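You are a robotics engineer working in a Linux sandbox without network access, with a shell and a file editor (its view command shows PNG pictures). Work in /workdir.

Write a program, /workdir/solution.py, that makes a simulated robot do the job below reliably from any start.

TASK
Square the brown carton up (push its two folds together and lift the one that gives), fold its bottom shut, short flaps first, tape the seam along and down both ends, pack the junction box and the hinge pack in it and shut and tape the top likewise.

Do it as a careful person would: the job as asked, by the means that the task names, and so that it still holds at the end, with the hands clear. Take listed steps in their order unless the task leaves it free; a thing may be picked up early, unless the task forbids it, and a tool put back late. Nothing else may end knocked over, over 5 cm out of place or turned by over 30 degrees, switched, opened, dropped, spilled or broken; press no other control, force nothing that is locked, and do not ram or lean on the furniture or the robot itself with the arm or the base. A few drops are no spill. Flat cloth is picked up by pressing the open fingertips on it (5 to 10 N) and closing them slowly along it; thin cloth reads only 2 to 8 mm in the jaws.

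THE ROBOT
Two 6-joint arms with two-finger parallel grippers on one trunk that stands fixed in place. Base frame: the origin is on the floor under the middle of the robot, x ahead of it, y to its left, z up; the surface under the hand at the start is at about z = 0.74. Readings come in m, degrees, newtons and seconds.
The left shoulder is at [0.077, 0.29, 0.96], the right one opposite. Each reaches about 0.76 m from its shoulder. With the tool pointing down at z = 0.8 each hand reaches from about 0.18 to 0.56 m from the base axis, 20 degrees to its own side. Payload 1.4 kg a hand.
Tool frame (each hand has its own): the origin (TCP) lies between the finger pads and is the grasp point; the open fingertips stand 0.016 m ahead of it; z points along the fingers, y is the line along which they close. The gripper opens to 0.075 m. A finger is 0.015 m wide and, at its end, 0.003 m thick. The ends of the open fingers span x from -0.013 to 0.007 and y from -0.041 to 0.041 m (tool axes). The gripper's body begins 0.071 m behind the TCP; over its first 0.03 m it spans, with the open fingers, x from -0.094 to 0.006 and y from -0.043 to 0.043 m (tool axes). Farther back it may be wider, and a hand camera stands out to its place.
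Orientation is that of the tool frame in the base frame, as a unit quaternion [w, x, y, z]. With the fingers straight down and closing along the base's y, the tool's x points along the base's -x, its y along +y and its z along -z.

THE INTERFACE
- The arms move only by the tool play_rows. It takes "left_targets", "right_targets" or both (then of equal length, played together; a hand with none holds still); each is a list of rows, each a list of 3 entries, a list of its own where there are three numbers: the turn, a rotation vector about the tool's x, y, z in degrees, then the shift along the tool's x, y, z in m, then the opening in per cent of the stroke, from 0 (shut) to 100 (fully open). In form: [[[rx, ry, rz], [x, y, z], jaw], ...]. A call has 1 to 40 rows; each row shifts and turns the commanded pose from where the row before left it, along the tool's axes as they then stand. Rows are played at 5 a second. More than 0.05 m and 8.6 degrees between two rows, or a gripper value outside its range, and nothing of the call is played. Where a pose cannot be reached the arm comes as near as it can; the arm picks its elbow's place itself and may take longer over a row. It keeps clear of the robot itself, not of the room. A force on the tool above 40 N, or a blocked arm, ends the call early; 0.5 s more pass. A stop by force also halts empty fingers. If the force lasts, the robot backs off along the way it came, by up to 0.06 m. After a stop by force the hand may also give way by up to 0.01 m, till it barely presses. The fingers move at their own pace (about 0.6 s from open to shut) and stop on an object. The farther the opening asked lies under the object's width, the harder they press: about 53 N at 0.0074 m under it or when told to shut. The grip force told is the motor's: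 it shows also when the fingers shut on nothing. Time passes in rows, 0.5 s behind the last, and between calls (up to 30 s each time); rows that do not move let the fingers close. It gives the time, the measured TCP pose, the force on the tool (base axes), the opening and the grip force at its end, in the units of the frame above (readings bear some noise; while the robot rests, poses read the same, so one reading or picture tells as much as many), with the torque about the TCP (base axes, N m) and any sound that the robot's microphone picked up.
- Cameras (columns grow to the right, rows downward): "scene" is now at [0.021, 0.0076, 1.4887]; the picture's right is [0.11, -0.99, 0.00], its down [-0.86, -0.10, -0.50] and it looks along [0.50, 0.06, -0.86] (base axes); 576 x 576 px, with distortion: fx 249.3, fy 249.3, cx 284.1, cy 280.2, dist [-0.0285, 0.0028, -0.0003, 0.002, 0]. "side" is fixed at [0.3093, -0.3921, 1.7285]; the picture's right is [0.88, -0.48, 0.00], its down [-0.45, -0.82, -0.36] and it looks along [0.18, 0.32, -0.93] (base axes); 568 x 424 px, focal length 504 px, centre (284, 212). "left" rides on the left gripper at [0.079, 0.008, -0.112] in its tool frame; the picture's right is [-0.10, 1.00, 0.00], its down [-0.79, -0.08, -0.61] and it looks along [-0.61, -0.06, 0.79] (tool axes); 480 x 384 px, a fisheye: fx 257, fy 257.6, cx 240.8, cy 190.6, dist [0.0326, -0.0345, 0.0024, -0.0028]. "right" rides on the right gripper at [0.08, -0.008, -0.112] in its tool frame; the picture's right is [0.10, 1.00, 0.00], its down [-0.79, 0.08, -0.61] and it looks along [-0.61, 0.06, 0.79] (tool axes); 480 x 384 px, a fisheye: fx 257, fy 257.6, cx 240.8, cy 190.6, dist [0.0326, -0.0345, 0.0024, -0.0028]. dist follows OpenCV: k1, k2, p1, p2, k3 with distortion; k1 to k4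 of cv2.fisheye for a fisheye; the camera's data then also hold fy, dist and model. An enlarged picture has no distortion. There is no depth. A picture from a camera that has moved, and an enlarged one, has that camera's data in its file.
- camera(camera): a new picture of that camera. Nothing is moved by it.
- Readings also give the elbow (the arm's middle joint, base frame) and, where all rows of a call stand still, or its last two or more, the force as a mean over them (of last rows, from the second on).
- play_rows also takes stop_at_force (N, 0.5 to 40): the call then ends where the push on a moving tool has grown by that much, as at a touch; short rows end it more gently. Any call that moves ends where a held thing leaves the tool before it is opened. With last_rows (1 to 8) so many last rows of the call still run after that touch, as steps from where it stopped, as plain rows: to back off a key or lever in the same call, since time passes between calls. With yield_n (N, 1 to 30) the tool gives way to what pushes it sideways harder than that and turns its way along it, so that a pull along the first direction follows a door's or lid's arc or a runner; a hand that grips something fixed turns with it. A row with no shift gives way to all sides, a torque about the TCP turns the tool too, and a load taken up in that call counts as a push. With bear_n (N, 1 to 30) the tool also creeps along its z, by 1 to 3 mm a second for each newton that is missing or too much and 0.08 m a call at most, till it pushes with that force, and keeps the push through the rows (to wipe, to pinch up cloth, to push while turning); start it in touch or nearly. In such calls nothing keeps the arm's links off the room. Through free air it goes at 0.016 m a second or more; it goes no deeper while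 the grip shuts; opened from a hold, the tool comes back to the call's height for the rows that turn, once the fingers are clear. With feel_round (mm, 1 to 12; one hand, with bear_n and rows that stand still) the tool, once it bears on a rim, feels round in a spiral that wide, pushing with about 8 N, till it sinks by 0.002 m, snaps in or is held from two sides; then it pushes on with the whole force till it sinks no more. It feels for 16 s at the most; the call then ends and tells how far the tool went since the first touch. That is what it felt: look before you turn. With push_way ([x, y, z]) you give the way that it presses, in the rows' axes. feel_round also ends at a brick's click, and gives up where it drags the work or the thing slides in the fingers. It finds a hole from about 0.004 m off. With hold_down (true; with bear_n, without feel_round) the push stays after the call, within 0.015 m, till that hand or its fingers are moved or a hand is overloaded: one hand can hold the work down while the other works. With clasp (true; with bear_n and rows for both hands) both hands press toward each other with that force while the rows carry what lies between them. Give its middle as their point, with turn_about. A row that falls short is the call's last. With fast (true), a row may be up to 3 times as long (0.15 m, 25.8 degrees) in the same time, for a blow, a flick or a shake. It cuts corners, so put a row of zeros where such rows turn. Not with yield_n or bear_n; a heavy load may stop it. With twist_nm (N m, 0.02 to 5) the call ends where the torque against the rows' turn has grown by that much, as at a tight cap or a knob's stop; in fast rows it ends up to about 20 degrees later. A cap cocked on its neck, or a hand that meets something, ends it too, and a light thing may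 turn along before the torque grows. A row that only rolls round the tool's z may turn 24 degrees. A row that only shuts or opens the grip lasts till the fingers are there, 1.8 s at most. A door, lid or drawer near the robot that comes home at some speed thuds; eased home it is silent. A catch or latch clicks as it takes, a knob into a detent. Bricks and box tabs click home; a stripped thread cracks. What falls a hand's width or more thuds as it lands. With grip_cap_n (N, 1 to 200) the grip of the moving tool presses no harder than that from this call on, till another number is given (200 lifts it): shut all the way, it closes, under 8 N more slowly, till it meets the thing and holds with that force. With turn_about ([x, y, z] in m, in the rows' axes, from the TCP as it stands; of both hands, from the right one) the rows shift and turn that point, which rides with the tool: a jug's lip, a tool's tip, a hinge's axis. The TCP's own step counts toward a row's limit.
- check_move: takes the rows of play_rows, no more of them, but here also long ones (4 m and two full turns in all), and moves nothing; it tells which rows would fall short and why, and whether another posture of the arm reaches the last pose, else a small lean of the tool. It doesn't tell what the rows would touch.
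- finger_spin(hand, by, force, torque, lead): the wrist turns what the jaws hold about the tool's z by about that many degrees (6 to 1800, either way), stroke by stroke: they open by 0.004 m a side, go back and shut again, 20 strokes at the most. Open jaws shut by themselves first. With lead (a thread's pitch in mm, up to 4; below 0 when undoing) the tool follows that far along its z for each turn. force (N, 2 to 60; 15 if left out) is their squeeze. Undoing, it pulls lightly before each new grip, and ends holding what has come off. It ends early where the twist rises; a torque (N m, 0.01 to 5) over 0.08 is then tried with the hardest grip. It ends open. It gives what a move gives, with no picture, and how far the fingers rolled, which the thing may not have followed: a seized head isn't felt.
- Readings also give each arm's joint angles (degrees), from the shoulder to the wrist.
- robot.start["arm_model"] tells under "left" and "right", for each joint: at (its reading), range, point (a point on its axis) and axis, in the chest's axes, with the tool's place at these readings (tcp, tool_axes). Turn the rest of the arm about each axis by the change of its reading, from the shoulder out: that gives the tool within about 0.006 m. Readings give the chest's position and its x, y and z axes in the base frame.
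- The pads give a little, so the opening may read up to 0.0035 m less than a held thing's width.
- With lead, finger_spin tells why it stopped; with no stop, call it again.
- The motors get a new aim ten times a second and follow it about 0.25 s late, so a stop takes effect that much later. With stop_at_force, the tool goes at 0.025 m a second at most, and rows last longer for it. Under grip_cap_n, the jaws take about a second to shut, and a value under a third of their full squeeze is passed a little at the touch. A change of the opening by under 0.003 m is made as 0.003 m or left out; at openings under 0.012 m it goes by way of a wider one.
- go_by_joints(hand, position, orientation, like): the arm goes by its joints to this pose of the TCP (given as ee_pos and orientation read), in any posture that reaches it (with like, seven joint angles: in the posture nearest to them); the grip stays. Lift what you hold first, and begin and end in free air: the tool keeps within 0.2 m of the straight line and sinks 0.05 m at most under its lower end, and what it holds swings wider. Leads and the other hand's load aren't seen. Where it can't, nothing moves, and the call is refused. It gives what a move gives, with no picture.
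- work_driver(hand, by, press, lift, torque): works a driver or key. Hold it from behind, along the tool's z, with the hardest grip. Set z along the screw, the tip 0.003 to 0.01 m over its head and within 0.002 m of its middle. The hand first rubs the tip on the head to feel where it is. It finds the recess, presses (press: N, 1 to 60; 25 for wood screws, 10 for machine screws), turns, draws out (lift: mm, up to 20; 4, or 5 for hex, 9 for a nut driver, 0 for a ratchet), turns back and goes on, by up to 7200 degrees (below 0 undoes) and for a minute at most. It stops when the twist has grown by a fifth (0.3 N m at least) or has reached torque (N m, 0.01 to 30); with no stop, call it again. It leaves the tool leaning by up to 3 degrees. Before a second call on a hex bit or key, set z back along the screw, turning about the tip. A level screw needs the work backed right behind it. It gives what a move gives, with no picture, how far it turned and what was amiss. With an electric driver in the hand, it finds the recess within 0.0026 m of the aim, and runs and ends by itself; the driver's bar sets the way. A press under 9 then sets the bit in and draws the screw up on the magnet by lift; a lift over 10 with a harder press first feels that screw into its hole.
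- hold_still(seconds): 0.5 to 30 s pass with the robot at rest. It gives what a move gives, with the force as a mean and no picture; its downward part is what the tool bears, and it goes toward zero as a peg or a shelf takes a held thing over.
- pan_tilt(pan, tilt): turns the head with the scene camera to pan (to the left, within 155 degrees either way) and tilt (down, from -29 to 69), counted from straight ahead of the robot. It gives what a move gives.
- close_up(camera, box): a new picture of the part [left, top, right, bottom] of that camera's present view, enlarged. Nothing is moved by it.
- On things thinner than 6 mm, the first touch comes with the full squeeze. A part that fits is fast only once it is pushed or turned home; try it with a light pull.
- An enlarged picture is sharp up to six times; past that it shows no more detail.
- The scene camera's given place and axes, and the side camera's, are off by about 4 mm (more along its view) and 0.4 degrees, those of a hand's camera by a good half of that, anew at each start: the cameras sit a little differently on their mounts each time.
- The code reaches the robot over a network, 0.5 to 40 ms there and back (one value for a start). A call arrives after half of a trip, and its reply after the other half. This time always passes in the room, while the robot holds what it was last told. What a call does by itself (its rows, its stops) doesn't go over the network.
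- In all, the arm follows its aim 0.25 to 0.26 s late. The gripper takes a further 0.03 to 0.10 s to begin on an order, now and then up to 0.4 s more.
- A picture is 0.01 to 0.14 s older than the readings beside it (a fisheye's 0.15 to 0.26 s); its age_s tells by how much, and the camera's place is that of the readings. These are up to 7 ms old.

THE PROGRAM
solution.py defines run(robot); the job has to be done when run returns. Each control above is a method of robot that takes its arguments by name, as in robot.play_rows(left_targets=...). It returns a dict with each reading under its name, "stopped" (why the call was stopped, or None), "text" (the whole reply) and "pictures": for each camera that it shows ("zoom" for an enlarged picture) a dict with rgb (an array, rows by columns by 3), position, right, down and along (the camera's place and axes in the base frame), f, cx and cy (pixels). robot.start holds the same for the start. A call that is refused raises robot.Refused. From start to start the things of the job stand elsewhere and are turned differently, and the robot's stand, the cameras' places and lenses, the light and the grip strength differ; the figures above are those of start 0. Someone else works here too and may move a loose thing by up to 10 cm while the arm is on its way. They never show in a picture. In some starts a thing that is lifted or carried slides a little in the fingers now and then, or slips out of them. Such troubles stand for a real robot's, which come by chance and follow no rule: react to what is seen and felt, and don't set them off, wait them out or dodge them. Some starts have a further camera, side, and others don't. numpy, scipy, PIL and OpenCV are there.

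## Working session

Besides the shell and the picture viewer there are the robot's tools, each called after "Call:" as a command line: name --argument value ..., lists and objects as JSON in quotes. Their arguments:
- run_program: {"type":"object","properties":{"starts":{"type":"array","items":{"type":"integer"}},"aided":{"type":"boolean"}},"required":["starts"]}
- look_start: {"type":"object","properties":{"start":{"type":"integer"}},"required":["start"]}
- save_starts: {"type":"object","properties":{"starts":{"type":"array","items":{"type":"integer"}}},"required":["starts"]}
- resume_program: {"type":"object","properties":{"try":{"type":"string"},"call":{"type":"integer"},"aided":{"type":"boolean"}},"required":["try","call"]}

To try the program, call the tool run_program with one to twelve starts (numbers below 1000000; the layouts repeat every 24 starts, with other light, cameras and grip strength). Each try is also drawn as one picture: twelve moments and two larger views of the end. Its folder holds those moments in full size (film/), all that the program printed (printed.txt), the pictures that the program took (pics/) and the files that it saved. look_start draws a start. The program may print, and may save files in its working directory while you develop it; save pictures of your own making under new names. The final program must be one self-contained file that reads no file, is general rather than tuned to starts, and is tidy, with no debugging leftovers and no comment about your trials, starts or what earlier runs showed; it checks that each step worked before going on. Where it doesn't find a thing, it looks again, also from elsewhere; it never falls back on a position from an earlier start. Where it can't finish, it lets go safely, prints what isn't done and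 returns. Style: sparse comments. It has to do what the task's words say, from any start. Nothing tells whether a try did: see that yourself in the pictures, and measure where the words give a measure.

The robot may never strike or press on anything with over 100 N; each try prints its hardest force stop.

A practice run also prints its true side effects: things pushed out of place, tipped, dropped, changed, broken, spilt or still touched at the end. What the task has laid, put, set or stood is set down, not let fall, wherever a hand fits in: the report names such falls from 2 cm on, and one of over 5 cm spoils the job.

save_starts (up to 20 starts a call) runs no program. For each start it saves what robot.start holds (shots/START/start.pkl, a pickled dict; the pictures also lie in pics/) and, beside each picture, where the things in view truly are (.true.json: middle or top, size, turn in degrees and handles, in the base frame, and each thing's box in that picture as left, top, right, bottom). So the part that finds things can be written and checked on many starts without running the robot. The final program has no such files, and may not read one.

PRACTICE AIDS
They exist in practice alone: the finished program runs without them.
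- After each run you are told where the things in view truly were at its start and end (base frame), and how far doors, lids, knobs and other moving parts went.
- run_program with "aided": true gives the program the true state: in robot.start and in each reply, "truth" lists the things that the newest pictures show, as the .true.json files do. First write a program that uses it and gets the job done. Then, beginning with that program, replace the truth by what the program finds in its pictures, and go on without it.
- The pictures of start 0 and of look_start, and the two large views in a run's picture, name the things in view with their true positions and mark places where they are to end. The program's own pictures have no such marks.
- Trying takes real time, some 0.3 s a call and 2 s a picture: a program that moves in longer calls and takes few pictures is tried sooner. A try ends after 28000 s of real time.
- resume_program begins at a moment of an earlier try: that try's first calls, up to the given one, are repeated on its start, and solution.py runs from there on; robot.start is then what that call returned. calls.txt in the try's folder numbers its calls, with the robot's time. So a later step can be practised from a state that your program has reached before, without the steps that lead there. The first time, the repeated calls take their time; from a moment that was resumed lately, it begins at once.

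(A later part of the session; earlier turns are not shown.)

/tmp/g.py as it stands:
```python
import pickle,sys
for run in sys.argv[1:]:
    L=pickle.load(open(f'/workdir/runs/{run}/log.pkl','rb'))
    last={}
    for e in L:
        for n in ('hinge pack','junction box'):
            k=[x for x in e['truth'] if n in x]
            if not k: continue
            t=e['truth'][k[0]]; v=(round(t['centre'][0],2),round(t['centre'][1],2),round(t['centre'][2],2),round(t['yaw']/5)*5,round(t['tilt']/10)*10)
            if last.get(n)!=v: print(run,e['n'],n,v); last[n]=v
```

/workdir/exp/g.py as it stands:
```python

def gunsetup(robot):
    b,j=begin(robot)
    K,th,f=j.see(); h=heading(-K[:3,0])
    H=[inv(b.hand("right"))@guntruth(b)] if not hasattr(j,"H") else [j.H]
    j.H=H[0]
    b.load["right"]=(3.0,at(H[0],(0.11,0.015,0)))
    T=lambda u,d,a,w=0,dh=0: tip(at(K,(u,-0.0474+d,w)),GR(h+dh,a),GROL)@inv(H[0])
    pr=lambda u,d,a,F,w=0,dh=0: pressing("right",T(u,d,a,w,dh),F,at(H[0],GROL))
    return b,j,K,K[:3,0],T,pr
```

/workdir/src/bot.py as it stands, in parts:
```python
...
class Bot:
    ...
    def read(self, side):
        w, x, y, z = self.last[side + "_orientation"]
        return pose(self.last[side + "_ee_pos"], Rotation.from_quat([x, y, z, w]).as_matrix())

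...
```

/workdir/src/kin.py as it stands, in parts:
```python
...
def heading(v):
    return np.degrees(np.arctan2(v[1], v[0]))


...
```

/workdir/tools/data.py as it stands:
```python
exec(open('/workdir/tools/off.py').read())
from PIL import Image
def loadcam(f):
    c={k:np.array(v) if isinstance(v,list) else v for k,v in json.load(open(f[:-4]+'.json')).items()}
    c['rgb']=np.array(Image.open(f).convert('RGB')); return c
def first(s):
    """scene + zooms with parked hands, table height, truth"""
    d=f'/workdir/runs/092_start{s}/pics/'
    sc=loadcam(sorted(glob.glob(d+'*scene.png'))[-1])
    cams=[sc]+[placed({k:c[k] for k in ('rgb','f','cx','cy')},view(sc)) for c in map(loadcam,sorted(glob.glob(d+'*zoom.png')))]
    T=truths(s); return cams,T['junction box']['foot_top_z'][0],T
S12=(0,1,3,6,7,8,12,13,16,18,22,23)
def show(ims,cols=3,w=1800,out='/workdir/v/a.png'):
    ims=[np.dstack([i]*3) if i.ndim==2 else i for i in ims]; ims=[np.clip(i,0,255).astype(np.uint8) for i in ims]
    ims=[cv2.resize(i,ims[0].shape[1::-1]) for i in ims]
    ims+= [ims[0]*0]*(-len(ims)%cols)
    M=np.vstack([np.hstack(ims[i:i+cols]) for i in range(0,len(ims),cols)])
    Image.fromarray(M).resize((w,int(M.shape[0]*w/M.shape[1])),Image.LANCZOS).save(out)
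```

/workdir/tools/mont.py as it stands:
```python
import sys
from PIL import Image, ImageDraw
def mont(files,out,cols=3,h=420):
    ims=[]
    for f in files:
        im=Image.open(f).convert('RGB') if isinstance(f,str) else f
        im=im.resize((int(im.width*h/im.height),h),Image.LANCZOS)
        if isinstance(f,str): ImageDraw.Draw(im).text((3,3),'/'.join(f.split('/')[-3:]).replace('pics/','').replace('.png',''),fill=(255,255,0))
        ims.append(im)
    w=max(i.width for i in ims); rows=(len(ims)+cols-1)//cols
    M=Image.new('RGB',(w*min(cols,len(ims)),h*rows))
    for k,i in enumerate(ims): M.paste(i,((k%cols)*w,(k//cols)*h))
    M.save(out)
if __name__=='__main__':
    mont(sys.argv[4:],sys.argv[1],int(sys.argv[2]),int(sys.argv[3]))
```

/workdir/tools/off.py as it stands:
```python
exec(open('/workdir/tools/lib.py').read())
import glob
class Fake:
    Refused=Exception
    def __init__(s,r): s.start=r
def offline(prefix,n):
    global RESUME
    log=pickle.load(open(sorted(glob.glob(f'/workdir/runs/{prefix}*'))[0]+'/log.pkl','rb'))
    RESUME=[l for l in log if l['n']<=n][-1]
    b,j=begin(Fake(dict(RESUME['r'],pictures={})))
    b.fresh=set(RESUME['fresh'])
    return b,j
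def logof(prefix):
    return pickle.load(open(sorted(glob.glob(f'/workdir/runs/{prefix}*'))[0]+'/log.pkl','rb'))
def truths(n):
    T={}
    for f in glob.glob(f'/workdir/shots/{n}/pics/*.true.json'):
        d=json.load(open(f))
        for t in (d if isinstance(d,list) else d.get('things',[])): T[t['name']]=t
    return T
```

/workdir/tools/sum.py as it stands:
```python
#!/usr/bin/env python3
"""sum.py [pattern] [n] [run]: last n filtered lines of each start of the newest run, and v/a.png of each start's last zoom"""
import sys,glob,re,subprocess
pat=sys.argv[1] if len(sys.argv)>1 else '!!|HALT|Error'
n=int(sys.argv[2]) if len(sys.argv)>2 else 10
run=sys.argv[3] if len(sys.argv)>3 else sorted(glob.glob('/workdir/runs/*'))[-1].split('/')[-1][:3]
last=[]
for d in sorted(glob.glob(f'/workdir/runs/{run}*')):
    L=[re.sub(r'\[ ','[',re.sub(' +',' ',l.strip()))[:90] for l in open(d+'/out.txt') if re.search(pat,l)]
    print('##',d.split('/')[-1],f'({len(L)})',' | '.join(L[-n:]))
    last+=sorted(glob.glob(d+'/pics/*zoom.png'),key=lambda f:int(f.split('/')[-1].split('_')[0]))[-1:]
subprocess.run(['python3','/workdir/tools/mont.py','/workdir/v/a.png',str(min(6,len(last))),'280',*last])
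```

Call:
run_program --starts '[55,61,62,63,64,65,67,68,69,70,71]' --aided true

```text
start 55: the program ran to its end; ended at 1211 s after 701 calls; force stops 0; side effects: none; picture: runs/121_start55/film.png
truly, at the start (base frame, m): brown carton middle [0.533, -0.285, 0.747], turned -92.0 degrees; junction box middle [0.502, -0.074, 0.766], turned 105.0 degrees; brown carton inside top [0.494, -0.283, 0.818], turned -92.0 degrees; hinge pack middle [0.654, -0.031, 0.762], turned 84.0 degrees; brown carton left bottom flap middle [0.457, -0.252, 0.753], turned to 0.0 degrees (shut 90.0, open 0.0); brown carton front bottom flap middle [0.452, -0.282, 0.747], turned to 0.0 degrees (shut 90.0, open 0.0); brown carton back bottom flap middle [0.447, -0.422, 0.756], turned to 0.0 degrees (shut 90.0, open 0.0); brown carton left wall middle [0.535, -0.255, 0.753], turned to 2.0 degrees (shut 90.0, open 0.0); brown carton back wall middle [0.528, -0.425, 0.756], turned to 178.0 degrees (shut 90.0, open 0.0); brown carton left top flap middle [0.612, -0.258, 0.753], turned to 0.0 degrees (shut 90.0, open 0.0); brown carton front top flap middle [0.615, -0.288, 0.747], turned to 0.0 degrees (shut 90.0, open 0.0); brown carton back top flap middle [0.609, -0.428, 0.756], turned to 0.0 degrees (shut 90.0, open 0.0)
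truly, at the end (base frame, m): brown carton middle [0.458, -0.063, 0.792], turned 69.0 degrees; junction box middle [0.493, -0.097, 0.772], turned -114.0 degrees; brown carton inside top [0.525, -0.089, 0.753], turned 69.0 degrees; hinge pack middle [0.546, -0.112, 0.768], turned -111.0 degrees
truly, parts that move: brown carton left bottom flap turns from 90 (shut) to 0 (open) degrees: 0 at the start, 0 to 91.5 on the way, 89.7 at the end; brown carton front bottom flap turns from 90 (shut) to 0 (open) degrees: 0 at the start, -2.3 to 90.4 on the way, 90 at the end; brown carton back bottom flap turns from 90 (shut) to 0 (open) degrees: 0 at the start, -39 to 90.4 on the way, 90 at the end; brown carton left wall turns from 90 (shut) to 0 (open) degrees: 2 at the start, 2 to 135 on the way, 87.2 at the end; brown carton back wall turns from 90 (shut) to 0 (open) degrees: 178 at the start, 45 to 178 on the way, 92.8 at the end; brown carton left top flap turns from 90 (shut) to 0 (open) degrees: 0 at the start, -1.8 to 107.6 on the way, 90 at the end; brown carton front top flap turns from 90 (shut) to 0 (open) degrees: 0 at the start, -2.1 to 90.4 on the way, 90.3 at the end; brown carton back top flap turns from 90 (shut) to 0 (open) degrees: 0 at the start, -1.3 to 90.3 on the way, 90.3 at the end

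start 61: the program ran to its end; ended at 1054 s after 601 calls; force stops 0; side effects: none; picture: runs/121_start61/film.png
truly, at the start (base frame, m): brown carton middle [0.513, -0.072, 0.741], turned -68.0 degrees; junction box middle [0.408, 0.182, 0.76], turned -131.0 degrees; brown carton inside top [0.476, -0.087, 0.813], turned -68.0 degrees; hinge pack middle [0.588, 0.184, 0.756], turned -113.0 degrees; brown carton left bottom flap middle [0.43, -0.073, 0.748], turned to 0.0 degrees (shut 90.0, open 0.0); brown carton front bottom flap middle [0.437, -0.102, 0.741], turned to 0.0 degrees (shut 90.0, open 0.0); brown carton left wall middle [0.502, -0.044, 0.748], turned to 2.0 degrees (shut 90.0, open 0.0); brown carton back bottom flap middle [0.489, -0.232, 0.75], turned to 0.0 degrees (shut 90.0, open 0.0); brown carton back wall middle [0.565, -0.202, 0.75], turned to 178.0 degrees (shut 90.0, open 0.0); brown carton left top flap middle [0.573, -0.015, 0.748], turned to 0.0 degrees (shut 90.0, open 0.0); brown carton front top flap middle [0.588, -0.041, 0.741], turned to 0.0 degrees (shut 90.0, open 0.0); brown carton back top flap middle [0.64, -0.171, 0.75], turned to 0.0 degrees (shut 90.0, open 0.0); red tape gun middle [0.524, -0.426, 0.768], turned -8.0 degrees
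truly, at the end (base frame, m): brown carton middle [0.404, -0.014, 0.787], turned 64.0 degrees; junction box middle [0.43, -0.045, 0.767], turned -114.0 degrees; brown carton inside top [0.468, -0.046, 0.747], turned 64.0 degrees; hinge pack middle [0.476, -0.088, 0.764], turned 68.0 degrees
truly, parts that move: brown carton left bottom flap turns from 90 (shut) to 0 (open) degrees: 0 at the start, 0 to 104.6 on the way, 89.7 at the end; brown carton front bottom flap turns from 90 (shut) to 0 (open) degrees: 0 at the start, -1.5 to 90.4 on the way, 90 at the end; brown carton left wall turns from 90 (shut) to 0 (open) degrees: 2 at the start, 2 to 135 on the way, 87.3 at the end; brown carton back bottom flap turns from 90 (shut) to 0 (open) degrees: 0 at the start, -38.5 to 90.3 on the way, 90 at the end; brown carton back wall turns from 90 (shut) to 0 (open) degrees: 178 at the start, 45 to 178 on the way, 92.7 at the end; brown carton left top flap turns from 90 (shut) to 0 (open) degrees: 0 at the start, -1.7 to 100.1 on the way, 90 at the end; brown carton front top flap turns from 90 (shut) to 0 (open) degrees: 0 at the start, -0.5 to 90.4 on the way, 90.3 at the end; brown carton back top flap turns from 90 (shut) to 0 (open) degrees: 0 at the start, -13.4 to 90.3 on the way, 90.3 at the end

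start 62: the program ran to its end; ended at 954 s after 532 calls; force stops 0; side effects: none; picture: runs/121_start62/film.png
truly, at the start (base frame, m): brown carton middle [0.482, -0.132, 0.74], turned -112.0 degrees; junction box middle [0.366, 0.198, 0.76], turned -108.0 degrees; brown carton inside top [0.445, -0.116, 0.812], turned -112.0 degrees; hinge pack middle [0.489, 0.199, 0.756], turned 26.0 degrees; red tape gun middle [0.524, -0.459, 0.768], turned 20.0 degrees; brown carton right wall middle [0.417, -0.289, 0.743], turned to 2.0 degrees (shut 90.0, open 0.0); brown carton right bottom flap middle [0.345, -0.259, 0.743], turned to -0.0 degrees (shut 90.0, open 0.0); brown carton back wall middle [0.428, -0.261, 0.749], turned to 178.0 degrees (shut 90.0, open 0.0); brown carton back top flap middle [0.504, -0.292, 0.749], turned to 0.0 degrees (shut 90.0, open 0.0); brown carton back bottom flap middle [0.353, -0.23, 0.749], turned to 0.0 degrees (shut 90.0, open 0.0)
truly, at the end (base frame, m): brown carton middle [0.533, 0.01, 0.786], turned -54.0 degrees; junction box middle [0.376, 0.193, 0.76], turned -110.0 degrees; brown carton inside top [0.475, -0.032, 0.746], turned -54.0 degrees; hinge pack middle [0.524, 0.243, 0.756], turned -7.0 degrees; brown carton left top flap middle [0.416, 0.05, 0.863], turned to -1.1 degrees (shut 90.0, open 0.0); brown carton back top flap middle [0.419, -0.077, 0.867], turned to 0.9 degrees (shut 90.0, open 0.0); brown carton left wall middle [0.416, 0.049, 0.786], turned to 88.3 degrees (shut 90.0, open 0.0); brown carton front top flap middle [0.533, 0.01, 0.867], turned to 1.1 degrees (shut 90.0, open 0.0); brown carton right top flap middle [0.535, -0.116, 0.863], turned to 1.0 degrees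 (shut 90.0, open 0.0); brown carton back wall middle [0.419, -0.077, 0.786], turned to 91.7 degrees (shut 90.0, open 0.0); red tape gun middle [0.536, -0.467, 0.768], turned 20.0 degrees; brown carton left bottom flap middle [0.438, 0.021, 0.744], turned to 89.9 degrees (shut 90.0, open 0.0); brown carton right wall middle [0.535, -0.116, 0.786], turned to 88.3 degrees (shut 90.0, open 0.0); brown carton front bottom flap middle [0.504, -0.011, 0.74], turned to 90.2 degrees (shut 90.0, open 0.0); brown carton right bottom flap middle [0.514, -0.088, 0.744], turned to 89.9 degrees (shut 90.0, open 0.0); brown carton back bottom flap middle [0.448, -0.056, 0.74], turned to 90.2 degrees (shut 90.0, open 0.0)
truly, parts that move: brown carton right wall turns from 90 (shut) to 0 (open) degrees: 2 at the start, 2 to 135 on the way, 88.3 at the end; brown carton right bottom flap turns from 90 (shut) to 0 (open) degrees: -0 at the start, -0.1 to 150.7 on the way, 89.9 at the end; brown carton back wall turns from 90 (shut) to 0 (open) degrees: 178 at the start, 45 to 178 on the way, 91.7 at the end; brown carton back top flap turns from 90 (shut) to 0 (open) degrees: 0 at the start, -1.5 to 1.6 on the way, 0.9 at the end; brown carton back bottom flap turns from 90 (shut) to 0 (open) degrees: 0 at the start, -35.7 to 90.4 on the way, 90.2 at the end; brown carton front top flap turns from 90 (shut) to 0 (open) degrees: 0 at the start, -1.4 to 3.6 on the way, 1.1 at the end; brown carton left wall turns from 90 (shut) to 0 (open) degrees: 2 at the start, 2 to 135 on the way, 88.3 at the end; brown carton front bottom flap turns from 90 (shut) to 0 (open) degrees: 0 at the start, 0 to 90.3 on the way, 90.2 at the end

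start 63: the program ran to its end; ended at 1022 s after 596 calls; force stops 0; side effects: none; picture: runs/121_start63/film.png
truly, at the start (base frame, m): brown carton middle [0.47, -0.144, 0.743], turned -87.0 degrees; junction box middle [0.493, 0.123, 0.762], turned 64.0 degrees; brown carton inside top [0.43, -0.146, 0.814], turned -87.0 degrees; hinge pack middle [0.606, 0.137, 0.758], turned 145.0 degrees; brown carton left bottom flap middle [0.39, -0.118, 0.749], turned to 0.0 degrees (shut 90.0, open 0.0); brown carton front bottom flap middle [0.388, -0.148, 0.743], turned to 0.0 degrees (shut 90.0, open 0.0); brown carton back bottom flap middle [0.397, -0.288, 0.751], turned to 0.0 degrees (shut 90.0, open 0.0); brown carton left wall middle [0.468, -0.114, 0.749], turned to 2.0 degrees (shut 90.0, open 0.0); brown carton back wall middle [0.478, -0.283, 0.751], turned to 178.0 degrees (shut 90.0, open 0.0); brown carton left top flap middle [0.545, -0.109, 0.749], turned to 0.0 degrees (shut 90.0, open 0.0); brown carton front top flap middle [0.551, -0.139, 0.743], turned to 0.0 degrees (shut 90.0, open 0.0); brown carton back top flap middle [0.559, -0.278, 0.751], turned to 0.0 degrees (shut 90.0, open 0.0); red tape gun middle [0.449, -0.501, 0.77], turned -13.0 degrees
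truly, at the end (base frame, m): brown carton middle [0.399, -0.018, 0.788], turned 78.0 degrees; junction box middle [0.415, -0.059, 0.774], turned -102.0 degrees; brown carton inside top [0.47, -0.033, 0.749], turned 78.0 degrees; hinge pack middle [0.483, -0.069, 0.765], turned -81.0 degrees; red tape gun middle [0.455, -0.514, 0.77], turned -14.0 degrees
truly, parts that move: brown carton left bottom flap turns from 90 (shut) to 0 (open) degrees: 0 at the start, 0 to 101.8 on the way, 89.7 at the end; brown carton front bottom flap turns from 90 (shut) to 0 (open) degrees: 0 at the start, 0 to 90.3 on the way, 90 at the end; brown carton back bottom flap turns from 90 (shut) to 0 (open) degrees: 0 at the start, -35.8 to 90.4 on the way, 90 at the end; brown carton left wall turns from 90 (shut) to 0 (open) degrees: 2 at the start, 2 to 135 on the way, 89.2 at the end; brown carton back wall turns from 90 (shut) to 0 (open) degrees: 178 at the start, 45 to 178 on the way, 90.8 at the end; brown carton left top flap turns from 90 (shut) to 0 (open) degrees: 0 at the start, -1.7 to 100.6 on the way, 90 at the end; brown carton front top flap turns from 90 (shut) to 0 (open) degrees: 0 at the start, -1.7 to 90.4 on the way, 90.3 at the end; brown carton back top flap turns from 90 (shut) to 0 (open) degrees: 0 at the start, -1.7 to 90.4 on the way, 90.3 at the end

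start 64: the program ran to its end; ended at 1073 s after 616 calls; force stops 0; side effects: none; picture: runs/121_start64/film.png
truly, at the start (base frame, m): brown carton middle [0.519, -0.291, 0.741], turned -68.0 degrees; junction box middle [0.544, -0.055, 0.76], turned 119.0 degrees; brown carton inside top [0.482, -0.306, 0.813], turned -68.0 degrees; hinge pack middle [0.698, -0.039, 0.756], turned 114.0 degrees; brown carton left bottom flap middle [0.436, -0.292, 0.747], turned to 0.0 degrees (shut 90.0, open 0.0); brown carton front bottom flap middle [0.444, -0.322, 0.741], turned to 0.0 degrees (shut 90.0, open 0.0); brown carton left wall middle [0.508, -0.263, 0.747], turned to 2.0 degrees (shut 90.0, open 0.0); brown carton back bottom flap middle [0.496, -0.451, 0.75], turned to 0.0 degrees (shut 90.0, open 0.0); brown carton back wall middle [0.571, -0.421, 0.75], turned to 178.0 degrees (shut 90.0, open 0.0); brown carton left top flap middle [0.58, -0.234, 0.747], turned to 0.0 degrees (shut 90.0, open 0.0); brown carton front top flap middle [0.595, -0.261, 0.741], turned to 0.0 degrees (shut 90.0, open 0.0); brown carton back top flap middle [0.647, -0.391, 0.75], turned to 0.0 degrees (shut 90.0, open 0.0); red tape gun middle [0.53, -0.618, 0.768], turned 2.0 degrees
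truly, at the end (base frame, m): brown carton middle [0.429, -0.009, 0.787], turned 73.0 degrees; junction box middle [0.459, -0.035, 0.767], turned -104.0 degrees; brown carton inside top [0.498, -0.031, 0.747], turned 73.0 degrees; hinge pack middle [0.511, -0.057, 0.763], turned -105.0 degrees
truly, parts that move: brown carton left bottom flap turns from 90 (shut) to 0 (open) degrees: 0 at the start, 0 to 99.9 on the way, 89.7 at the end; brown carton front bottom flap turns from 90 (shut) to 0 (open) degrees: 0 at the start, 0 to 90.4 on the way, 90 at the end; brown carton left wall turns from 90 (shut) to 0 (open) degrees: 2 at the start, 2 to 135 on the way, 88 at the end; brown carton back bottom flap turns from 90 (shut) to 0 (open) degrees: 0 at the start, -27.9 to 90.4 on the way, 90 at the end; brown carton back wall turns from 90 (shut) to 0 (open) degrees: 178 at the start, 45 to 178 on the way, 92 at the end; brown carton left top flap turns from 90 (shut) to 0 (open) degrees: 0 at the start, -3.1 to 97.8 on the way, 90 at the end; brown carton front top flap turns from 90 (shut) to 0 (open) degrees: 0 at the start, 0 to 90.3 on the way, 90.3 at the end; brown carton back top flap turns from 90 (shut) to 0 (open) degrees: 0 at the start, -3.2 to 90.3 on the way, 90.3 at the end

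start 65: the program ran to its end; ended at 1055 s after 609 calls; force stops 0; side effects: none; picture: runs/121_start65/film.png
truly, at the start (base frame, m): brown carton middle [0.544, -0.249, 0.733], turned -88.0 degrees; junction box middle [0.481, 0.046, 0.752], turned 65.0 degrees; brown carton inside top [0.505, -0.25, 0.805], turned -88.0 degrees; hinge pack middle [0.619, 0.069, 0.748], turned 31.0 degrees; brown carton back bottom flap middle [0.467, -0.391, 0.742], turned to 0.0 degrees (shut 90.0, open 0.0)
truly, at the end (base frame, m): brown carton middle [0.396, -0.015, 0.778], turned 64.0 degrees; junction box middle [0.41, -0.043, 0.764], turned 64.0 degrees; brown carton inside top [0.461, -0.046, 0.739], turned 64.0 degrees; hinge pack middle [0.472, -0.07, 0.754], turned 72.0 degrees
truly, parts that move: brown carton back bottom flap turns from 90 (shut) to 0 (open) degrees: 0 at the start, -31.5 to 90.4 on the way, 90 at the end; brown carton front bottom flap turns from 90 (shut) to 0 (open) degrees: 0 at the start, 0 to 90.4 on the way, 90 at the end; brown carton left bottom flap turns from 90 (shut) to 0 (open) degrees: 0 at the start, 0 to 96.7 on the way, 89.7 at the end; brown carton left wall turns from 90 (shut) to 0 (open) degrees: 2 at the start, 2 to 135 on the way, 87.4 at the end; brown carton back wall turns from 90 (shut) to 0 (open) degrees: 178 at the start, 45 to 178 on the way, 92.6 at the end; brown carton left top flap turns from 90 (shut) to 0 (open) degrees: 0 at the start, -3.6 to 100.1 on the way, 90 at the end; brown carton front top flap turns from 90 (shut) to 0 (open) degrees: 0 at the start, -1.2 to 90.4 on the way, 90.4 at the end; brown carton back top flap turns from 90 (shut) to 0 (open) degrees: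 0 at the start, -3.8 to 90.4 on the way, 90.3 at the end

start 67: the program ran to its end; ended at 1022 s after 593 calls; force stops 0; side effects: none; picture: runs/121_start67/film.png
truly, at the start (base frame, m): brown carton middle [0.398, -0.022, 0.75], turned -95.0 degrees; junction box middle [0.356, 0.209, 0.769], turned -91.0 degrees; brown carton inside top [0.359, -0.019, 0.822], turned -95.0 degrees; hinge pack middle [0.478, 0.175, 0.765], turned 53.0 degrees; brown carton left bottom flap middle [0.323, 0.014, 0.756], turned to 0.0 degrees (shut 90.0, open 0.0); brown carton back bottom flap middle [0.306, -0.155, 0.759], turned to 0.0 degrees (shut 90.0, open 0.0); brown carton left wall middle [0.401, 0.008, 0.756], turned to 2.0 degrees (shut 90.0, open 0.0); brown carton front bottom flap middle [0.317, -0.016, 0.75], turned to 0.0 degrees (shut 90.0, open 0.0); brown carton back wall middle [0.387, -0.162, 0.759], turned to 178.0 degrees (shut 90.0, open 0.0); brown carton left top flap middle [0.478, 0.002, 0.756], turned to 0.0 degrees (shut 90.0, open 0.0); brown carton front top flap middle [0.479, -0.029, 0.75], turned to 0.0 degrees (shut 90.0, open 0.0); brown carton back top flap middle [0.468, -0.168, 0.759], turned to 0.0 degrees (shut 90.0, open 0.0)
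truly, at the end (base frame, m): brown carton middle [0.419, -0.009, 0.796], turned 63.0 degrees; junction box middle [0.435, -0.041, 0.776], turned 63.0 degrees; brown carton inside top [0.483, -0.041, 0.756], turned 63.0 degrees; hinge pack middle [0.492, -0.085, 0.772], turned 66.0 degrees
truly, parts that move: brown carton left bottom flap turns from 90 (shut) to 0 (open) degrees: 0 at the start, 0 to 100.7 on the way, 89.7 at the end; brown carton back bottom flap turns from 90 (shut) to 0 (open) degrees: 0 at the start, -40 to 90.3 on the way, 90 at the end; brown carton left wall turns from 90 (shut) to 0 (open) degrees: 2 at the start, 2 to 135 on the way, 87.3 at the end; brown carton front bottom flap turns from 90 (shut) to 0 (open) degrees: 0 at the start, 0 to 90.3 on the way, 90 at the end; brown carton back wall turns from 90 (shut) to 0 (open) degrees: 178 at the start, 45 to 178 on the way, 92.7 at the end; brown carton left top flap turns from 90 (shut) to 0 (open) degrees: 0 at the start, -1.4 to 104.4 on the way, 90 at the end; brown carton front top flap turns from 90 (shut) to 0 (open) degrees: 0 at the start, -1.8 to 90.4 on the way, 90.3 at the end; brown carton back top flap turns from 90 (shut) to 0 (open) degrees: 0 at the start, -1.4 to 90.4 on the way, 90.3 at the end

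start 68: the program ran to its end; ended at 1074 s after 611 calls; force stops 0; side effects: none; picture: runs/121_start68/film.png
truly, at the start (base frame, m): junction box middle [0.504, 0.087, 0.76], turned 63.0 degrees; brown carton inside top [0.514, -0.112, 0.812], turned -121.0 degrees; hinge pack middle [0.679, 0.094, 0.756], turned -127.0 degrees; brown carton back bottom flap middle [0.407, -0.211, 0.749], turned to 0.0 degrees (shut 90.0, open 0.0); brown carton right bottom flap middle [0.395, -0.239, 0.743], turned to -0.0 degrees (shut 90.0, open 0.0); brown carton back wall middle [0.477, -0.252, 0.749], turned to 178.0 degrees (shut 90.0, open 0.0); brown carton front bottom flap middle [0.478, -0.091, 0.741], turned to 0.0 degrees (shut 90.0, open 0.0); brown carton left bottom flap middle [0.496, -0.067, 0.747], turned to 0.0 degrees (shut 90.0, open 0.0); brown carton back top flap middle [0.547, -0.294, 0.749], turned to 0.0 degrees (shut 90.0, open 0.0); brown carton left wall middle [0.563, -0.106, 0.747], turned to 2.0 degrees (shut 90.0, open 0.0); brown carton front top flap middle [0.618, -0.173, 0.741], turned to 0.0 degrees (shut 90.0, open 0.0); brown carton left top flap middle [0.63, -0.145, 0.747], turned to 0.0 degrees (shut 90.0, open 0.0); red tape gun middle [0.451, -0.544, 0.768], turned -14.0 degrees
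truly, at the end (base frame, m): brown carton middle [0.411, -0.008, 0.786], turned 65.0 degrees; junction box middle [0.418, -0.051, 0.772], turned -115.0 degrees; brown carton inside top [0.476, -0.038, 0.747], turned 65.0 degrees; hinge pack middle [0.484, -0.067, 0.762], turned -101.0 degrees; red tape gun middle [0.461, -0.558, 0.768], turned -14.0 degrees
truly, parts that move: brown carton back bottom flap turns from 90 (shut) to 0 (open) degrees: 0 at the start, -26.7 to 90.4 on the way, 90 at the end; brown carton right bottom flap turns from 90 (shut) to 0 (open) degrees: -0 at the start, -0.1 to 153.1 on the way, 89.7 at the end; brown carton back wall turns from 90 (shut) to 0 (open) degrees: 178 at the start, 45 to 178 on the way, 90.8 at the end; brown carton front bottom flap turns from 90 (shut) to 0 (open) degrees: 0 at the start, 0 to 90.4 on the way, 90 at the end; brown carton left bottom flap turns from 90 (shut) to 0 (open) degrees: 0 at the start, 0 to 104.3 on the way, 89.7 at the end; brown carton back top flap turns from 90 (shut) to 0 (open) degrees: 0 at the start, -3.3 to 90.4 on the way, 90.3 at the end; brown carton left wall turns from 90 (shut) to 0 (open) degrees: 2 at the start, 2 to 135 on the way, 89.2 at the end; brown carton front top flap turns from 90 (shut) to 0 (open) degrees: 0 at the start, -0.7 to 90.4 on the way, 90.3 at the end

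start 69: the program ran to its end; ended at 911 s after 541 calls; force stops 0; side effects: none; picture: runs/121_start69/film.png
truly, at the start (base frame, m): brown carton middle [0.417, -0.077, 0.748], turned -122.0 degrees; junction box middle [0.338, 0.137, 0.767], turned 1.0 degrees; brown carton inside top [0.383, -0.056, 0.819], turned -122.0 degrees; hinge pack middle [0.478, 0.152, 0.763], turned 95.0 degrees; brown carton back bottom flap middle [0.273, -0.152, 0.756], turned to 0.0 degrees (shut 90.0, open 0.0); brown carton back wall middle [0.342, -0.195, 0.756], turned to 178.0 degrees (shut 90.0, open 0.0); brown carton front bottom flap middle [0.348, -0.034, 0.748], turned to 0.0 degrees (shut 90.0, open 0.0); brown carton right bottom flap middle [0.261, -0.18, 0.75], turned to -0.0 degrees (shut 90.0, open 0.0); brown carton left bottom flap middle [0.367, -0.01, 0.754], turned to 0.0 degrees (shut 90.0, open 0.0); brown carton left wall middle [0.433, -0.051, 0.754], turned to 2.0 degrees (shut 90.0, open 0.0); brown carton back top flap middle [0.411, -0.238, 0.756], turned to 0.0 degrees (shut 90.0, open 0.0); brown carton front top flap middle [0.486, -0.12, 0.748], turned to 0.0 degrees (shut 90.0, open 0.0); brown carton left top flap middle [0.498, -0.092, 0.754], turned to 0.0 degrees (shut 90.0, open 0.0); leaflet middle [0.67, -0.097, 0.879], turned -93.0 degrees
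truly, at the end (base frame, m): brown carton middle [0.459, -0.027, 0.793], turned -107.0 degrees; junction box middle [0.437, -0.002, 0.779], turned -104.0 degrees; brown carton inside top [0.39, -0.006, 0.754], turned -107.0 degrees; hinge pack middle [0.38, 0.035, 0.77], turned 76.0 degrees; brown carton left top flap middle [0.41, 0.056, 0.835], turned to 90.0 degrees (shut 90.0, open 0.0); red tape gun middle [0.312, -0.153, 0.818], turned -124.0 degrees; brown carton left wall middle [0.42, 0.09, 0.793], turned to 88.7 degrees (shut 90.0, open 0.0); brown carton back top flap middle [0.355, 0.002, 0.839], turned to 90.3 degrees (shut 90.0, open 0.0); brown carton front top flap middle [0.425, -0.016, 0.839], turned to 90.3 degrees (shut 90.0, open 0.0); brown carton back wall middle [0.321, 0.013, 0.793], turned to 91.3 degrees (shut 90.0, open 0.0); brown carton right top flap middle [0.37, -0.07, 0.835], turned to 90.0 degrees (shut 90.0, open 0.0); brown carton right wall middle [0.36, -0.104, 0.793], turned to 88.7 degrees (shut 90.0, open 0.0); brown carton left bottom flap middle [0.41, 0.056, 0.751], turned to 89.7 degrees (shut 90.0, open 0.0); brown carton back bottom flap middle [0.355, 0.002, 0.748], turned to 90.0 degrees (shut 90.0, open 0.0); brown carton front bottom flap middle [0.425, -0.016, 0.748], turned to 90.0 degrees (shut 90.0, open 0.0); brown carton right bottom flap middle [0.37, -0.07, 0.751], turned to 89.7 degrees (shut 90.0, open 0.0)
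truly, parts that move: brown carton back bottom flap turns from 90 (shut) to 0 (open) degrees: 0 at the start, -44.1 to 90.4 on the way, 90 at the end; brown carton back wall turns from 90 (shut) to 0 (open) degrees: 178 at the start, 45 to 178 on the way, 91.3 at the end; brown carton front bottom flap turns from 90 (shut) to 0 (open) degrees: 0 at the start, -0.3 to 90.4 on the way, 90 at the end; brown carton right bottom flap turns from 90 (shut) to 0 (open) degrees: -0 at the start, -0.1 to 153.5 on the way, 89.7 at the end; brown carton left bottom flap turns from 90 (shut) to 0 (open) degrees: 0 at the start, 0 to 103.4 on the way, 89.7 at the end; brown carton left wall turns from 90 (shut) to 0 (open) degrees: 2 at the start, 2 to 135 on the way, 88.7 at the end; brown carton back top flap turns from 90 (shut) to 0 (open) degrees: 0 at the start, -30.8 to 90.4 on the way, 90.3 at the end; brown carton front top flap turns from 90 (shut) to 0 (open) degrees: 0 at the start, -1.7 to 90.3 on the way, 90.3 at the end

start 70: the program ran to its end; ended at 597 s after 323 calls; force stops 0; side effects: none; picture: runs/121_start70/film.png
truly, at the start (base frame, m): brown carton middle [0.41, -0.393, 0.738], turned -38.0 degrees; junction box middle [0.461, -0.071, 0.757], turned 28.0 degrees; brown carton inside top [0.386, -0.424, 0.81], turned -38.0 degrees; hinge pack middle [0.595, -0.082, 0.753], turned -123.0 degrees; brown carton left wall middle [0.387, -0.374, 0.744], turned to 2.0 degrees (shut 90.0, open 0.0); brown carton left bottom flap middle [0.339, -0.435, 0.744], turned to 0.0 degrees (shut 90.0, open 0.0); brown carton front bottom flap middle [0.361, -0.457, 0.738], turned to 0.0 degrees (shut 90.0, open 0.0); brown carton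 left top flap middle [0.434, -0.313, 0.744], turned to 0.0 degrees (shut 90.0, open 0.0); brown carton front top flap middle [0.46, -0.328, 0.738], turned to 0.0 degrees (shut 90.0, open 0.0); brown carton back wall middle [0.521, -0.478, 0.747], turned to 178.0 degrees (shut 90.0, open 0.0); brown carton back bottom flap middle [0.471, -0.543, 0.747], turned to 0.0 degrees (shut 90.0, open 0.0); brown carton back top flap middle [0.571, -0.414, 0.747], turned to 0.0 degrees (shut 90.0, open 0.0); brown carton right top flap middle [0.592, -0.436, 0.74], turned to -0.0 degrees (shut 90.0, open 0.0); red tape gun middle [0.4, -0.721, 0.765], turned 1.0 degrees
truly, at the end (base frame, m): brown carton middle [0.656, -0.009, 0.853], turned 102.0 degrees; junction box middle [0.623, 0.146, 0.757], turned -15.0 degrees; brown carton inside top [0.586, -0.024, 0.892], turned 102.0 degrees; hinge pack middle [0.48, 0.191, 0.753], turned 165.0 degrees; brown carton right wall middle [0.565, 0.076, 0.853], turned to 89.2 degrees (shut 90.0, open 0.0); brown carton right bottom flap middle [0.572, 0.041, 0.894], turned to 89.9 degrees (shut 90.0, open 0.0); brown carton back bottom flap middle [0.55, -0.03, 0.898], turned to 90.2 degrees (shut 90.0, open 0.0); brown carton back wall middle [0.515, -0.037, 0.853], turned to 90.8 degrees (shut 90.0, open 0.0); brown carton right top flap middle [0.565, 0.076, 0.775], turned to 1.0 degrees (shut 90.0, open 0.0); brown carton left bottom flap middle [0.6, -0.088, 0.894], turned to 89.9 degrees (shut 90.0, open 0.0); brown carton left wall middle [0.607, -0.123, 0.853], turned to 89.2 degrees (shut 90.0, open 0.0); brown carton front bottom flap middle [0.621, -0.017, 0.898], turned to 90.2 degrees (shut 90.0, open 0.0); brown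 carton back top flap middle [0.516, -0.037, 0.771], turned to 0.7 degrees (shut 90.0, open 0.0); brown carton left top flap middle [0.607, -0.123, 0.775], turned to -0.6 degrees (shut 90.0, open 0.0)
truly, parts that move: brown carton left wall turns from 90 (shut) to 0 (open) degrees: 2 at the start, 2 to 135 on the way, 89.2 at the end; brown carton left bottom flap turns from 90 (shut) to 0 (open) degrees: 0 at the start, 0 to 105.1 on the way, 89.9 at the end; brown carton front bottom flap turns from 90 (shut) to 0 (open) degrees: 0 at the start, 0 to 90.3 on the way, 90.2 at the end; brown carton left top flap turns from 90 (shut) to 0 (open) degrees: 0 at the start, -2.5 to 0.2 on the way, -0.6 at the end; brown carton front top flap turns from 90 (shut) to 0 (open) degrees: 0 at the start, -0.3 to 3.1 on the way, 0.2 at the end; brown carton back wall turns from 90 (shut) to 0 (open) degrees: 178 at the start, 45 to 178 on the way, 90.8 at the end; brown carton back bottom flap turns from 90 (shut) to 0 (open) degrees: 0 at the start, -40.7 to 90.4 on the way, 90.2 at the end; brown carton back top flap turns from 90 (shut) to 0 (open) degrees: 0 at the start, -2.6 to 1.7 on the way, 0.7 at the end

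start 71: the program ran to its end; ended at 1106 s after 636 calls; force stops 0; side effects: none; picture: runs/121_start71/film.png
truly, at the start (base frame, m): brown carton middle [0.444, -0.166, 0.743], turned -75.0 degrees; junction box middle [0.509, 0.003, 0.762], turned -160.0 degrees; brown carton inside top [0.405, -0.176, 0.814], turned -75.0 degrees; hinge pack middle [0.618, -0.035, 0.758], turned -118.0 degrees; brown carton front bottom flap middle [0.365, -0.187, 0.743], turned to 0.0 degrees (shut 90.0, open 0.0); brown carton left bottom flap middle [0.361, -0.157, 0.749], turned to 0.0 degrees (shut 90.0, open 0.0); brown carton back bottom flap middle [0.401, -0.322, 0.752], turned to 0.0 degrees (shut 90.0, open 0.0); brown carton left wall middle [0.436, -0.137, 0.749], turned to 2.0 degrees (shut 90.0, open 0.0); brown carton back wall middle [0.479, -0.301, 0.752], turned to 178.0 degrees (shut 90.0, open 0.0); brown carton left top flap middle [0.511, -0.117, 0.749], turned to 0.0 degrees (shut 90.0, open 0.0); brown carton front top flap middle [0.522, -0.145, 0.743], turned to 0.0 degrees (shut 90.0, open 0.0); brown carton back top flap middle [0.558, -0.281, 0.752], turned to 0.0 degrees (shut 90.0, open 0.0)
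truly, at the end (base frame, m): brown carton middle [0.415, -0.013, 0.788], turned 64.0 degrees; junction box middle [0.442, -0.046, 0.769], turned -119.0 degrees; brown carton inside top [0.479, -0.044, 0.749], turned 64.0 degrees; hinge pack middle [0.487, -0.091, 0.765], turned -114.0 degrees; red tape gun middle [0.365, -0.664, 0.77], turned 8.0 degrees
truly, parts that move: brown carton front bottom flap turns from 90 (shut) to 0 (open) degrees: 0 at the start, 0 to 90.3 on the way, 90 at the end; brown carton left bottom flap turns from 90 (shut) to 0 (open) degrees: 0 at the start, 0 to 104.3 on the way, 89.7 at the end; brown carton back bottom flap turns from 90 (shut) to 0 (open) degrees: 0 at the start, -38.2 to 90.4 on the way, 90 at the end; brown carton left wall turns from 90 (shut) to 0 (open) degrees: 2 at the start, 2 to 135 on the way, 87.5 at the end; brown carton back wall turns from 90 (shut) to 0 (open) degrees: 178 at the start, 45 to 178 on the way, 92.5 at the end; brown carton left top flap turns from 90 (shut) to 0 (open) degrees: 0 at the start, -2.6 to 107.4 on the way, 90 at the end; brown carton front top flap turns from 90 (shut) to 0 (open) degrees: 0 at the start, -0.8 to 90.4 on the way, 90.3 at the end; brown carton back top flap turns from 90 (shut) to 0 (open) degrees: 0 at the start, -2.6 to 90.4 on the way, 90.3 at the end
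```

```bash
cd /workdir && python3 tools/sum.py '!!(?! route \w+ \S+ -1)|HALT|Error' 9 | cut -c1-640; sed -n '/DONE turn the carton/,$p' runs/121_start62/out.txt | grep -v '^\[' | cut -c1-110 | head -24
```

```text
## 121_start55 (13) !! route right 13.0 10 | !! att left -0.25 | !! route left 3.8 -2 | !! att left 0.39 | !! att right 0.4 | *snap !! stopped stopped in row 12 (right hand): the held thing left the tool; the command | !! recover stopped in row 12 (right hand) | !! moved tape gun | !! moved tape gun
## 121_start61 (2) !! route right 7.9 11 | !! route right 3.5 -2
## 121_start62 (14) !! recover the grip has missed | !! recover the grip has missed | !! recover the grip has missed | !! recover the grip has missed | !! recover the grip has missed | !! recover the grip has missed | !! recover the grip has missed | !! recover the grip has missed | HALT the hinge pack does not go into the carton
## 121_start63 (1) !! route right 4.3 16
## 121_start64 (4) !! route right 5.9 20 | !! att left -0.05 | !! route right 4.3 0 | !! again carton 0.84984976
## 121_start65 (3) !! stopped stopped in row 2 (left hand): the held thing left the tool; the commanded pose  | !! recover stopped in row 2 (left hand): | !! again carton 0.82596684
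## 121_start67 (2) !! route right 4.5 16 | !! route left 2.9 0
## 121_start68 (4) !! route right 5.2 27 | !! stopped stopped in row 4 (left hand): the held thing left the tool; the commanded pose  | !! recover stopped in row 4 (left hand): | !! route right 2.9 0
## 121_start69 (8) !! stopped stopped in row 4 (left hand): the held thing left the tool; the commanded pose  | !! recover stopped in row 4 (left hand): | (9 12 -9 | 7 -13 5)<11,-18>(7 12 -10 | 4 -4 5)*rip <-1,1>(-12 11 0 | -1 -3 -5)<1,1>(-13 12 | !! recover row 1 (row 1: the arm would me | *snap right hand out of reach, approached as far as the arm can: row 4 (row 4: joint 4 at  | !! again tape gun 0.0 | !! moved tape gun | HALT the tape gun is not to be seen
## 121_start70 (6) !! moved tape gun | !! moved carton | !! moved carton | !! moved carton | !! moved carton | HALT the carton does not turn
## 121_start71 (5) !! route right 5.6 14 | !! again carton 0.8484126 | !! again carton 0.765 | !! att left 0.36 | !! att right 0.35
DONE turn the carton over 417 732
grasp 0.55 6 (0, 12, 0)
424 taken L-245,-29,-54 F1,0,2 o54
!! recover the grip has missed
contents 0.0011
signs False 2.19 False
grasp 0.55 6 (0, 12, 0)
442 taken L-245,-28,-55 F0,0,2 o54
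!! recover the grip has missed
contents 0.0011
signs False 2.19 False
grasp 0.55 6 (0, 12, 0)
460 taken L-245,-28,-55 F0,0,1 o54
!! recover the grip has missed
contents 0.0012
signs False 2.19 False
grasp 0.55 6 (0, 12, 0)
478 taken L-244,-27,-56 F0,0,2 o54
!! recover the grip has missed
contents 0.0012
signs False 2.19 False
grasp 0.55 6 (0, 12, 0)
496 taken L-244,-27,-57 F0,0,2 o54
!! recover the grip has missed
```

```bash
cd /workdir && python3 /tmp/g.py 121_start62 | head -12;  sed -n '3,22p' runs/121_start62/out.txt | cut -c1-120; cat > /tmp/a.py <<'E'
exec(open('/workdir/tools/data.py').read())
b,j=offline('121_start62',423)
print({k:(P[:3,3],heading(P[:3,0]),h) for k,(P,h) in j.things.items()})
E
python3 /tmp/a.py; grep -n 'camera.*left' runs/121_start62/calls.txt | tail -3 | cut -c1-100; ls runs/121_start62/pics/*png | tail -9; tail -32 runs/121_start70/out.txt | cut -c1-130
```

```text
121_start62 1 hinge pack (0.49, 0.2, 0.76, 25, 0)
121_start62 1 junction box (0.37, 0.2, 0.76, -110, 0)
121_start62 122 hinge pack (0.49, 0.2, 0.76, 30, 0)
121_start62 123 hinge pack (0.48, 0.19, 0.78, 25, 20)
121_start62 124 hinge pack (0.52, 0.24, 0.78, -5, 20)
121_start62 125 hinge pack (0.52, 0.24, 0.77, -5, 20)
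121_start62 126 hinge pack (0.52, 0.24, 0.76, -5, 0)
121_start62 460 junction box (0.37, 0.19, 0.76, -110, 0)
121_start62 461 junction box (0.37, 0.2, 0.76, -110, 0)
121_start62 462 junction box (0.37, 0.19, 0.76, -110, 0)
121_start62 514 junction box (0.38, 0.19, 0.76, -110, 0)
spot [ 0.445  -0.07    0.7336] [ 0.475  -0.04    0.7336]
DONE find the things 43 49
[44] see [ 0.46 -0.192] -112 err [ 5 4 -5] [0 0 0] a 1/2 f [0 0 0 0]/[0 0 0 0]
grasp 0.6 0 (0, 0, 0)
50 taken K455,-196,812 ypr-113,0,0 a2 f0,0,0,0,0,0,0,0 L-336,-230,-54 F0,0,1 o54
!! recover the grip has missed
grasp 0.57 0 (0, 0, 0)
62 taken L-338,-229,-57 F0,0,2 o54
!! recover the grip has missed
grasp 0.86 0 (-0.024, 18, 0)
74 taken L-357,-228,-57 F0,0,1 o54
!! recover the grip has missed
grasp 0.74 0 (-0.024, 18, 0)
86 taken L-355,-227,-56 F0,0,2 o54
!! recover the grip has missed
grasp 0.67 0 (-0.024, 30, 0)
98 taken L-353,-226,-56 F0,0,2 o54
!! recover the grip has missed
grasp 0.38 0 (-0.012, 30, 0)
110 taken L-333,-224,-55 F0,0,2 o54
{'hinge pack': (array([0.3819, 0.2018, 0.7586]), np.float64(71.4826582563749), array([0.0425, 0.017 , 0.025 ])), 'junction box': (array([0.5025, 0.2387, 0.7606]), np.float64(173.6637660185549), array([0.051, 0.021, 0.027]))}
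runs/121_start62/pics/558_zoom.png
runs/121_start62/pics/559_zoom.png
runs/121_start62/pics/561_zoom.png
runs/121_start62/pics/562_zoom.png
runs/121_start62/pics/564_left.png
runs/121_start62/pics/574_left.png
runs/121_start62/pics/576_zoom.png
runs/121_start62/pics/577_zoom.png
runs/121_start62/pics/584_zoom.png
287 moved K577,-20,853 ypr99,0,-90 a89 L84,-21,109 F3,0,-1 o75 R-100,-17,106 F6,-2,-1 o75
288 centred -108 [ 0.475  -0.04    0.7323] K581,-20,853 ypr101,0,-90 a89 L158,-14,133 F2,-2,-1 o75 R-161,-14,86 F-2,0,0 o75
[289] see [ 0.587 -0.019] -79 err [ 6 2 -3] [0 0 0] a 91/91 f [90 90 90 90]/[90 90 90 90]
290 ready L126,-17,-47 F-4,0,1 o36 R-124,-19,34 F0,0,1 o0
291 turned -106 K588,-25,853 ypr73,0,-90 a89 L137,-18,-35 F-6,0,0 o0 R-126,-16,37 F5,1,-1 o0
[292] see [ 0.593 -0.024] -107 err [ 5 1 -3] [0 0 0] a 90/91 f [90 90 90 90]/[90 90 90 90]
293 ready L122,-10,91 F0,1,1 o75 R-154,6,1 F-7,0,-1 o75
294 clamped K614,-23,853 ypr80,0,-90 a89 L87,-19,56 F-5,3,0 o75 R-116,-1,55 F-8,-3,0 o75
295 moved K588,-18,853 ypr99,0,-90 a89 L86,-22,119 F3,-1,0 o75 R-97,-18,119 F5,0,-1 o75
296 centred -108 [ 0.475  -0.04    0.7323] L152,-14,143 F3,-1,0 o75 R-165,-15,92 F-8,1,0 o75
!! moved carton
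[298] see [ 0.594 -0.017] -81 err [ 6 2 -3] [0 0 0] a 90/91 f [90 90 90 90]/[90 90 90 90]
299 ready L126,-17,-44 F-4,0,3 o30 R-125,-17,35 F0,0,1 o0
300 turned -106 K583,-18,853 ypr73,0,-90 a89 L137,-18,-47 F-6,0,1 o0 R-126,-17,24 F4,1,-1 o0
[301] see [ 0.588 -0.018] -106 err [ 5 1 -3] [0 0 0] a 90/91 f [90 90 90 90]/[90 90 90 90]
302 ready L121,-11,87 F0,1,1 o75 R-152,6,-3 F-5,0,0 o75
303 clamped K610,-16,853 ypr80,0,-90 a89 L87,-20,55 F-5,4,0 o75 R-116,0,55 F-8,-3,0 o75
304 moved K589,-19,853 ypr99,0,-90 a89 L86,-22,118 F5,-1,-1 o75 R-96,-17,120 F6,0,0 o75
305 centred -108 [ 0.475  -0.04    0.7323] L154,-13,144 F3,-2,0 o75 R-165,-17,92 F-7,0,0 o75
!! moved carton
[307] see [ 0.595 -0.017] -81 err [ 6 2 -3] [0 0 0] a 90/91 f [90 90 90 90]/[90 90 90 90]
308 ready L126,-19,-46 F-4,0,1 o20 R-126,-16,34 F0,0,2 o0
309 turned -106 K588,-20,853 ypr74,0,-90 a89 L135,-19,-44 F-5,0,1 o0 R-126,-17,33 F4,1,-2 o0
[310] see [ 0.593 -0.019] -106 err [ 5 1 -3] [0 0 0] a 90/91 f [90 90 90 90]/[90 90 90 90]
311 ready L123,-11,86 F1,1,1 o75 R-155,8,7 F-6,0,0 o75
312 clamped K606,-18,853 ypr74,0,-90 a89 L85,-19,53 F-4,4,0 o75 R-120,1,40 F-8,-2,-1 o75
313 moved K582,-22,853 ypr100,0,-90 a89 L91,-21,111 F4,-1,-1 o75 R-92,-18,114 F5,-1,0 o75
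314 centred -108 [ 0.475  -0.04    0.7323] K586,-23,853 ypr102,0,-90 a89 L163,-14,133 F3,-2,-1 o75 R-156,-16,95 F-7,2,-1 o75
!! moved carton
[316] see [ 0.591 -0.022] -78 err [ 5 2 -3] [0 0 0] a 91/91 f [90 90 90 90]/[90 90 90 90]
HALT the carton does not turn
!r-5 !r-9 !r-12 !r-14 [322] see [ 0.591 -0.022] -78 err [ 5 1 -3] [0 0 0] a 91/91 f [90 90 90 90]/[90 90 90 90]
```

```bash
cd /workdir && python3 tools/mont.py v/a.png 3 420 $(ls runs/121_start62/pics/0[34]*zoom.png | sed -n '1p;3p;4p'); grep -nE 'see|centred|turned|DONE|stand|spot' runs/121_start70/out.txt | sed -n '1,200p' | sed -E 's/err .* a / a /; s/ +/ /g' | cut -c1-75 | awk 'NR<3||NR>16' | head -42
```

```text
3:spot [ 0.475 -0.04 0.7323] [ 0.475 -0.04 0.7323]
4:DONE find the things 43 48
71:[158] see [ 0.481 -0.056] -105 a 92/92 f [-15 55 0 55]/[-15 54 0 59]
79:[168] see [ 0.478 -0.055] -106 a 92/91 f [-15 90 0 102]/[-15 90 0 100]
85:[176] see [ 0.479 -0.054] -107 a 92/92 f [ 32 93 0 102]/[ 32 90 0 104]
93:[186] see [ 0.477 -0.053] -106 a 92/92 f [30 90 63 90]/[32 90 60 88]
100:[194] see [ 0.479 -0.054] -106 a 91/91 f [90 90 90 90]/[90 90 90 90]
114:[258] see [ 0.479 -0.055] -106 a 91/91 f [90 90 90 90]/[90 90 90 90]
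117:260 turned -42 K478,-51,853 ypr-44,0,-90 a89 L-127,-16,-48 F2,-2,-2 o0 
118:[261] see [ 0.483 -0.049] -43 a 91/91 f [90 90 90 90]/[90 90 90 90]
120:263 turned 48 K481,-47,853 ypr47,0,-90 a89 L-61,-17,97 F3,-2,-2 o0 R57,
121:<carton 0.89> [264] see [ 0.485 -0.046] -132 a 91/91 f [90 90 90 90]/[9
123:266 turned -106 K512,-53,853 ypr79,0,-90 a89 L135,-19,54 F-4,-1,1 o0 R-
124:<carton 0.87> [267] see [ 0.517 -0.052] -100 a 91/91 f [90 90 90 90]/[9
128:271 centred -108 [ 0.475 -0.04 0.7323] L153,-14,100 F3,-1,-2 o75 R-164,
129:<carton 0.86> [272] see [ 0.551 -0.023] -80 a 91/91 f [90 90 90 90]/[90
131:274 turned -106 K547,-28,853 ypr73,0,-90 a89 L137,-18,-38 F-6,0,0 o0 R-
132:<carton 0.93> [275] see [ 0.553 -0.027] -106 a 90/91 f [90 90 90 90]/[9
136:279 centred -108 [ 0.475 -0.04 0.7323] L153,-15,154 F2,-1,-1 o75 R-165,
138:[281] see [ 0.603 -0.014] -80 a 91/91 f [90 90 90 90]/[90 90 90 90]
140:283 turned -106 K593,-15,853 ypr74,0,-90 a89 L134,-18,-48 F-6,0,2 o0 R-
141:[284] see [ 0.598 -0.013] -105 a 90/91 f [90 90 90 90]/[90 90 90 90]
145:288 centred -108 [ 0.475 -0.04 0.7323] K581,-20,853 ypr101,0,-90 a89 L1
146:[289] see [ 0.587 -0.019] -79 a 91/91 f [90 90 90 90]/[90 90 90 90]
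148:291 turned -106 K588,-25,853 ypr73,0,-90 a89 L137,-18,-35 F-6,0,0 o0 R-
149:[292] see [ 0.593 -0.024] -107 a 90/91 f [90 90 90 90]/[90 90 90 90]
153:296 centred -108 [ 0.475 -0.04 0.7323] L152,-14,143 F3,-1,0 o75 R-165,-
155:[298] see [ 0.594 -0.017] -81 a 90/91 f [90 90 90 90]/[90 90 90 90]
157:300 turned -106 K583,-18,853 ypr73,0,-90 a89 L137,-18,-47 F-6,0,1 o0 R-
158:[301] see [ 0.588 -0.018] -106 a 90/91 f [90 90 90 90]/[90 90 90 90]
162:305 centred -108 [ 0.475 -0.04 0.7323] L154,-13,144 F3,-2,0 o75 R-165,-
164:[307] see [ 0.595 -0.017] -81 a 90/91 f [90 90 90 90]/[90 90 90 90]
166:309 turned -106 K588,-20,853 ypr74,0,-90 a89 L135,-19,-44 F-5,0,1 o0 R-
167:[310] see [ 0.593 -0.019] -106 a 90/91 f [90 90 90 90]/[90 90 90 90]
171:314 centred -108 [ 0.475 -0.04 0.7323] K586,-23,853 ypr102,0,-90 a89 L1
173:[316] see [ 0.591 -0.022] -78 a 91/91 f [90 90 90 90]/[90 90 90 90]
175:!r-5 !r-9 !r-12 !r-14 [322] see [ 0.591 -0.022] -78 a 91/91 f [90 90 90
```

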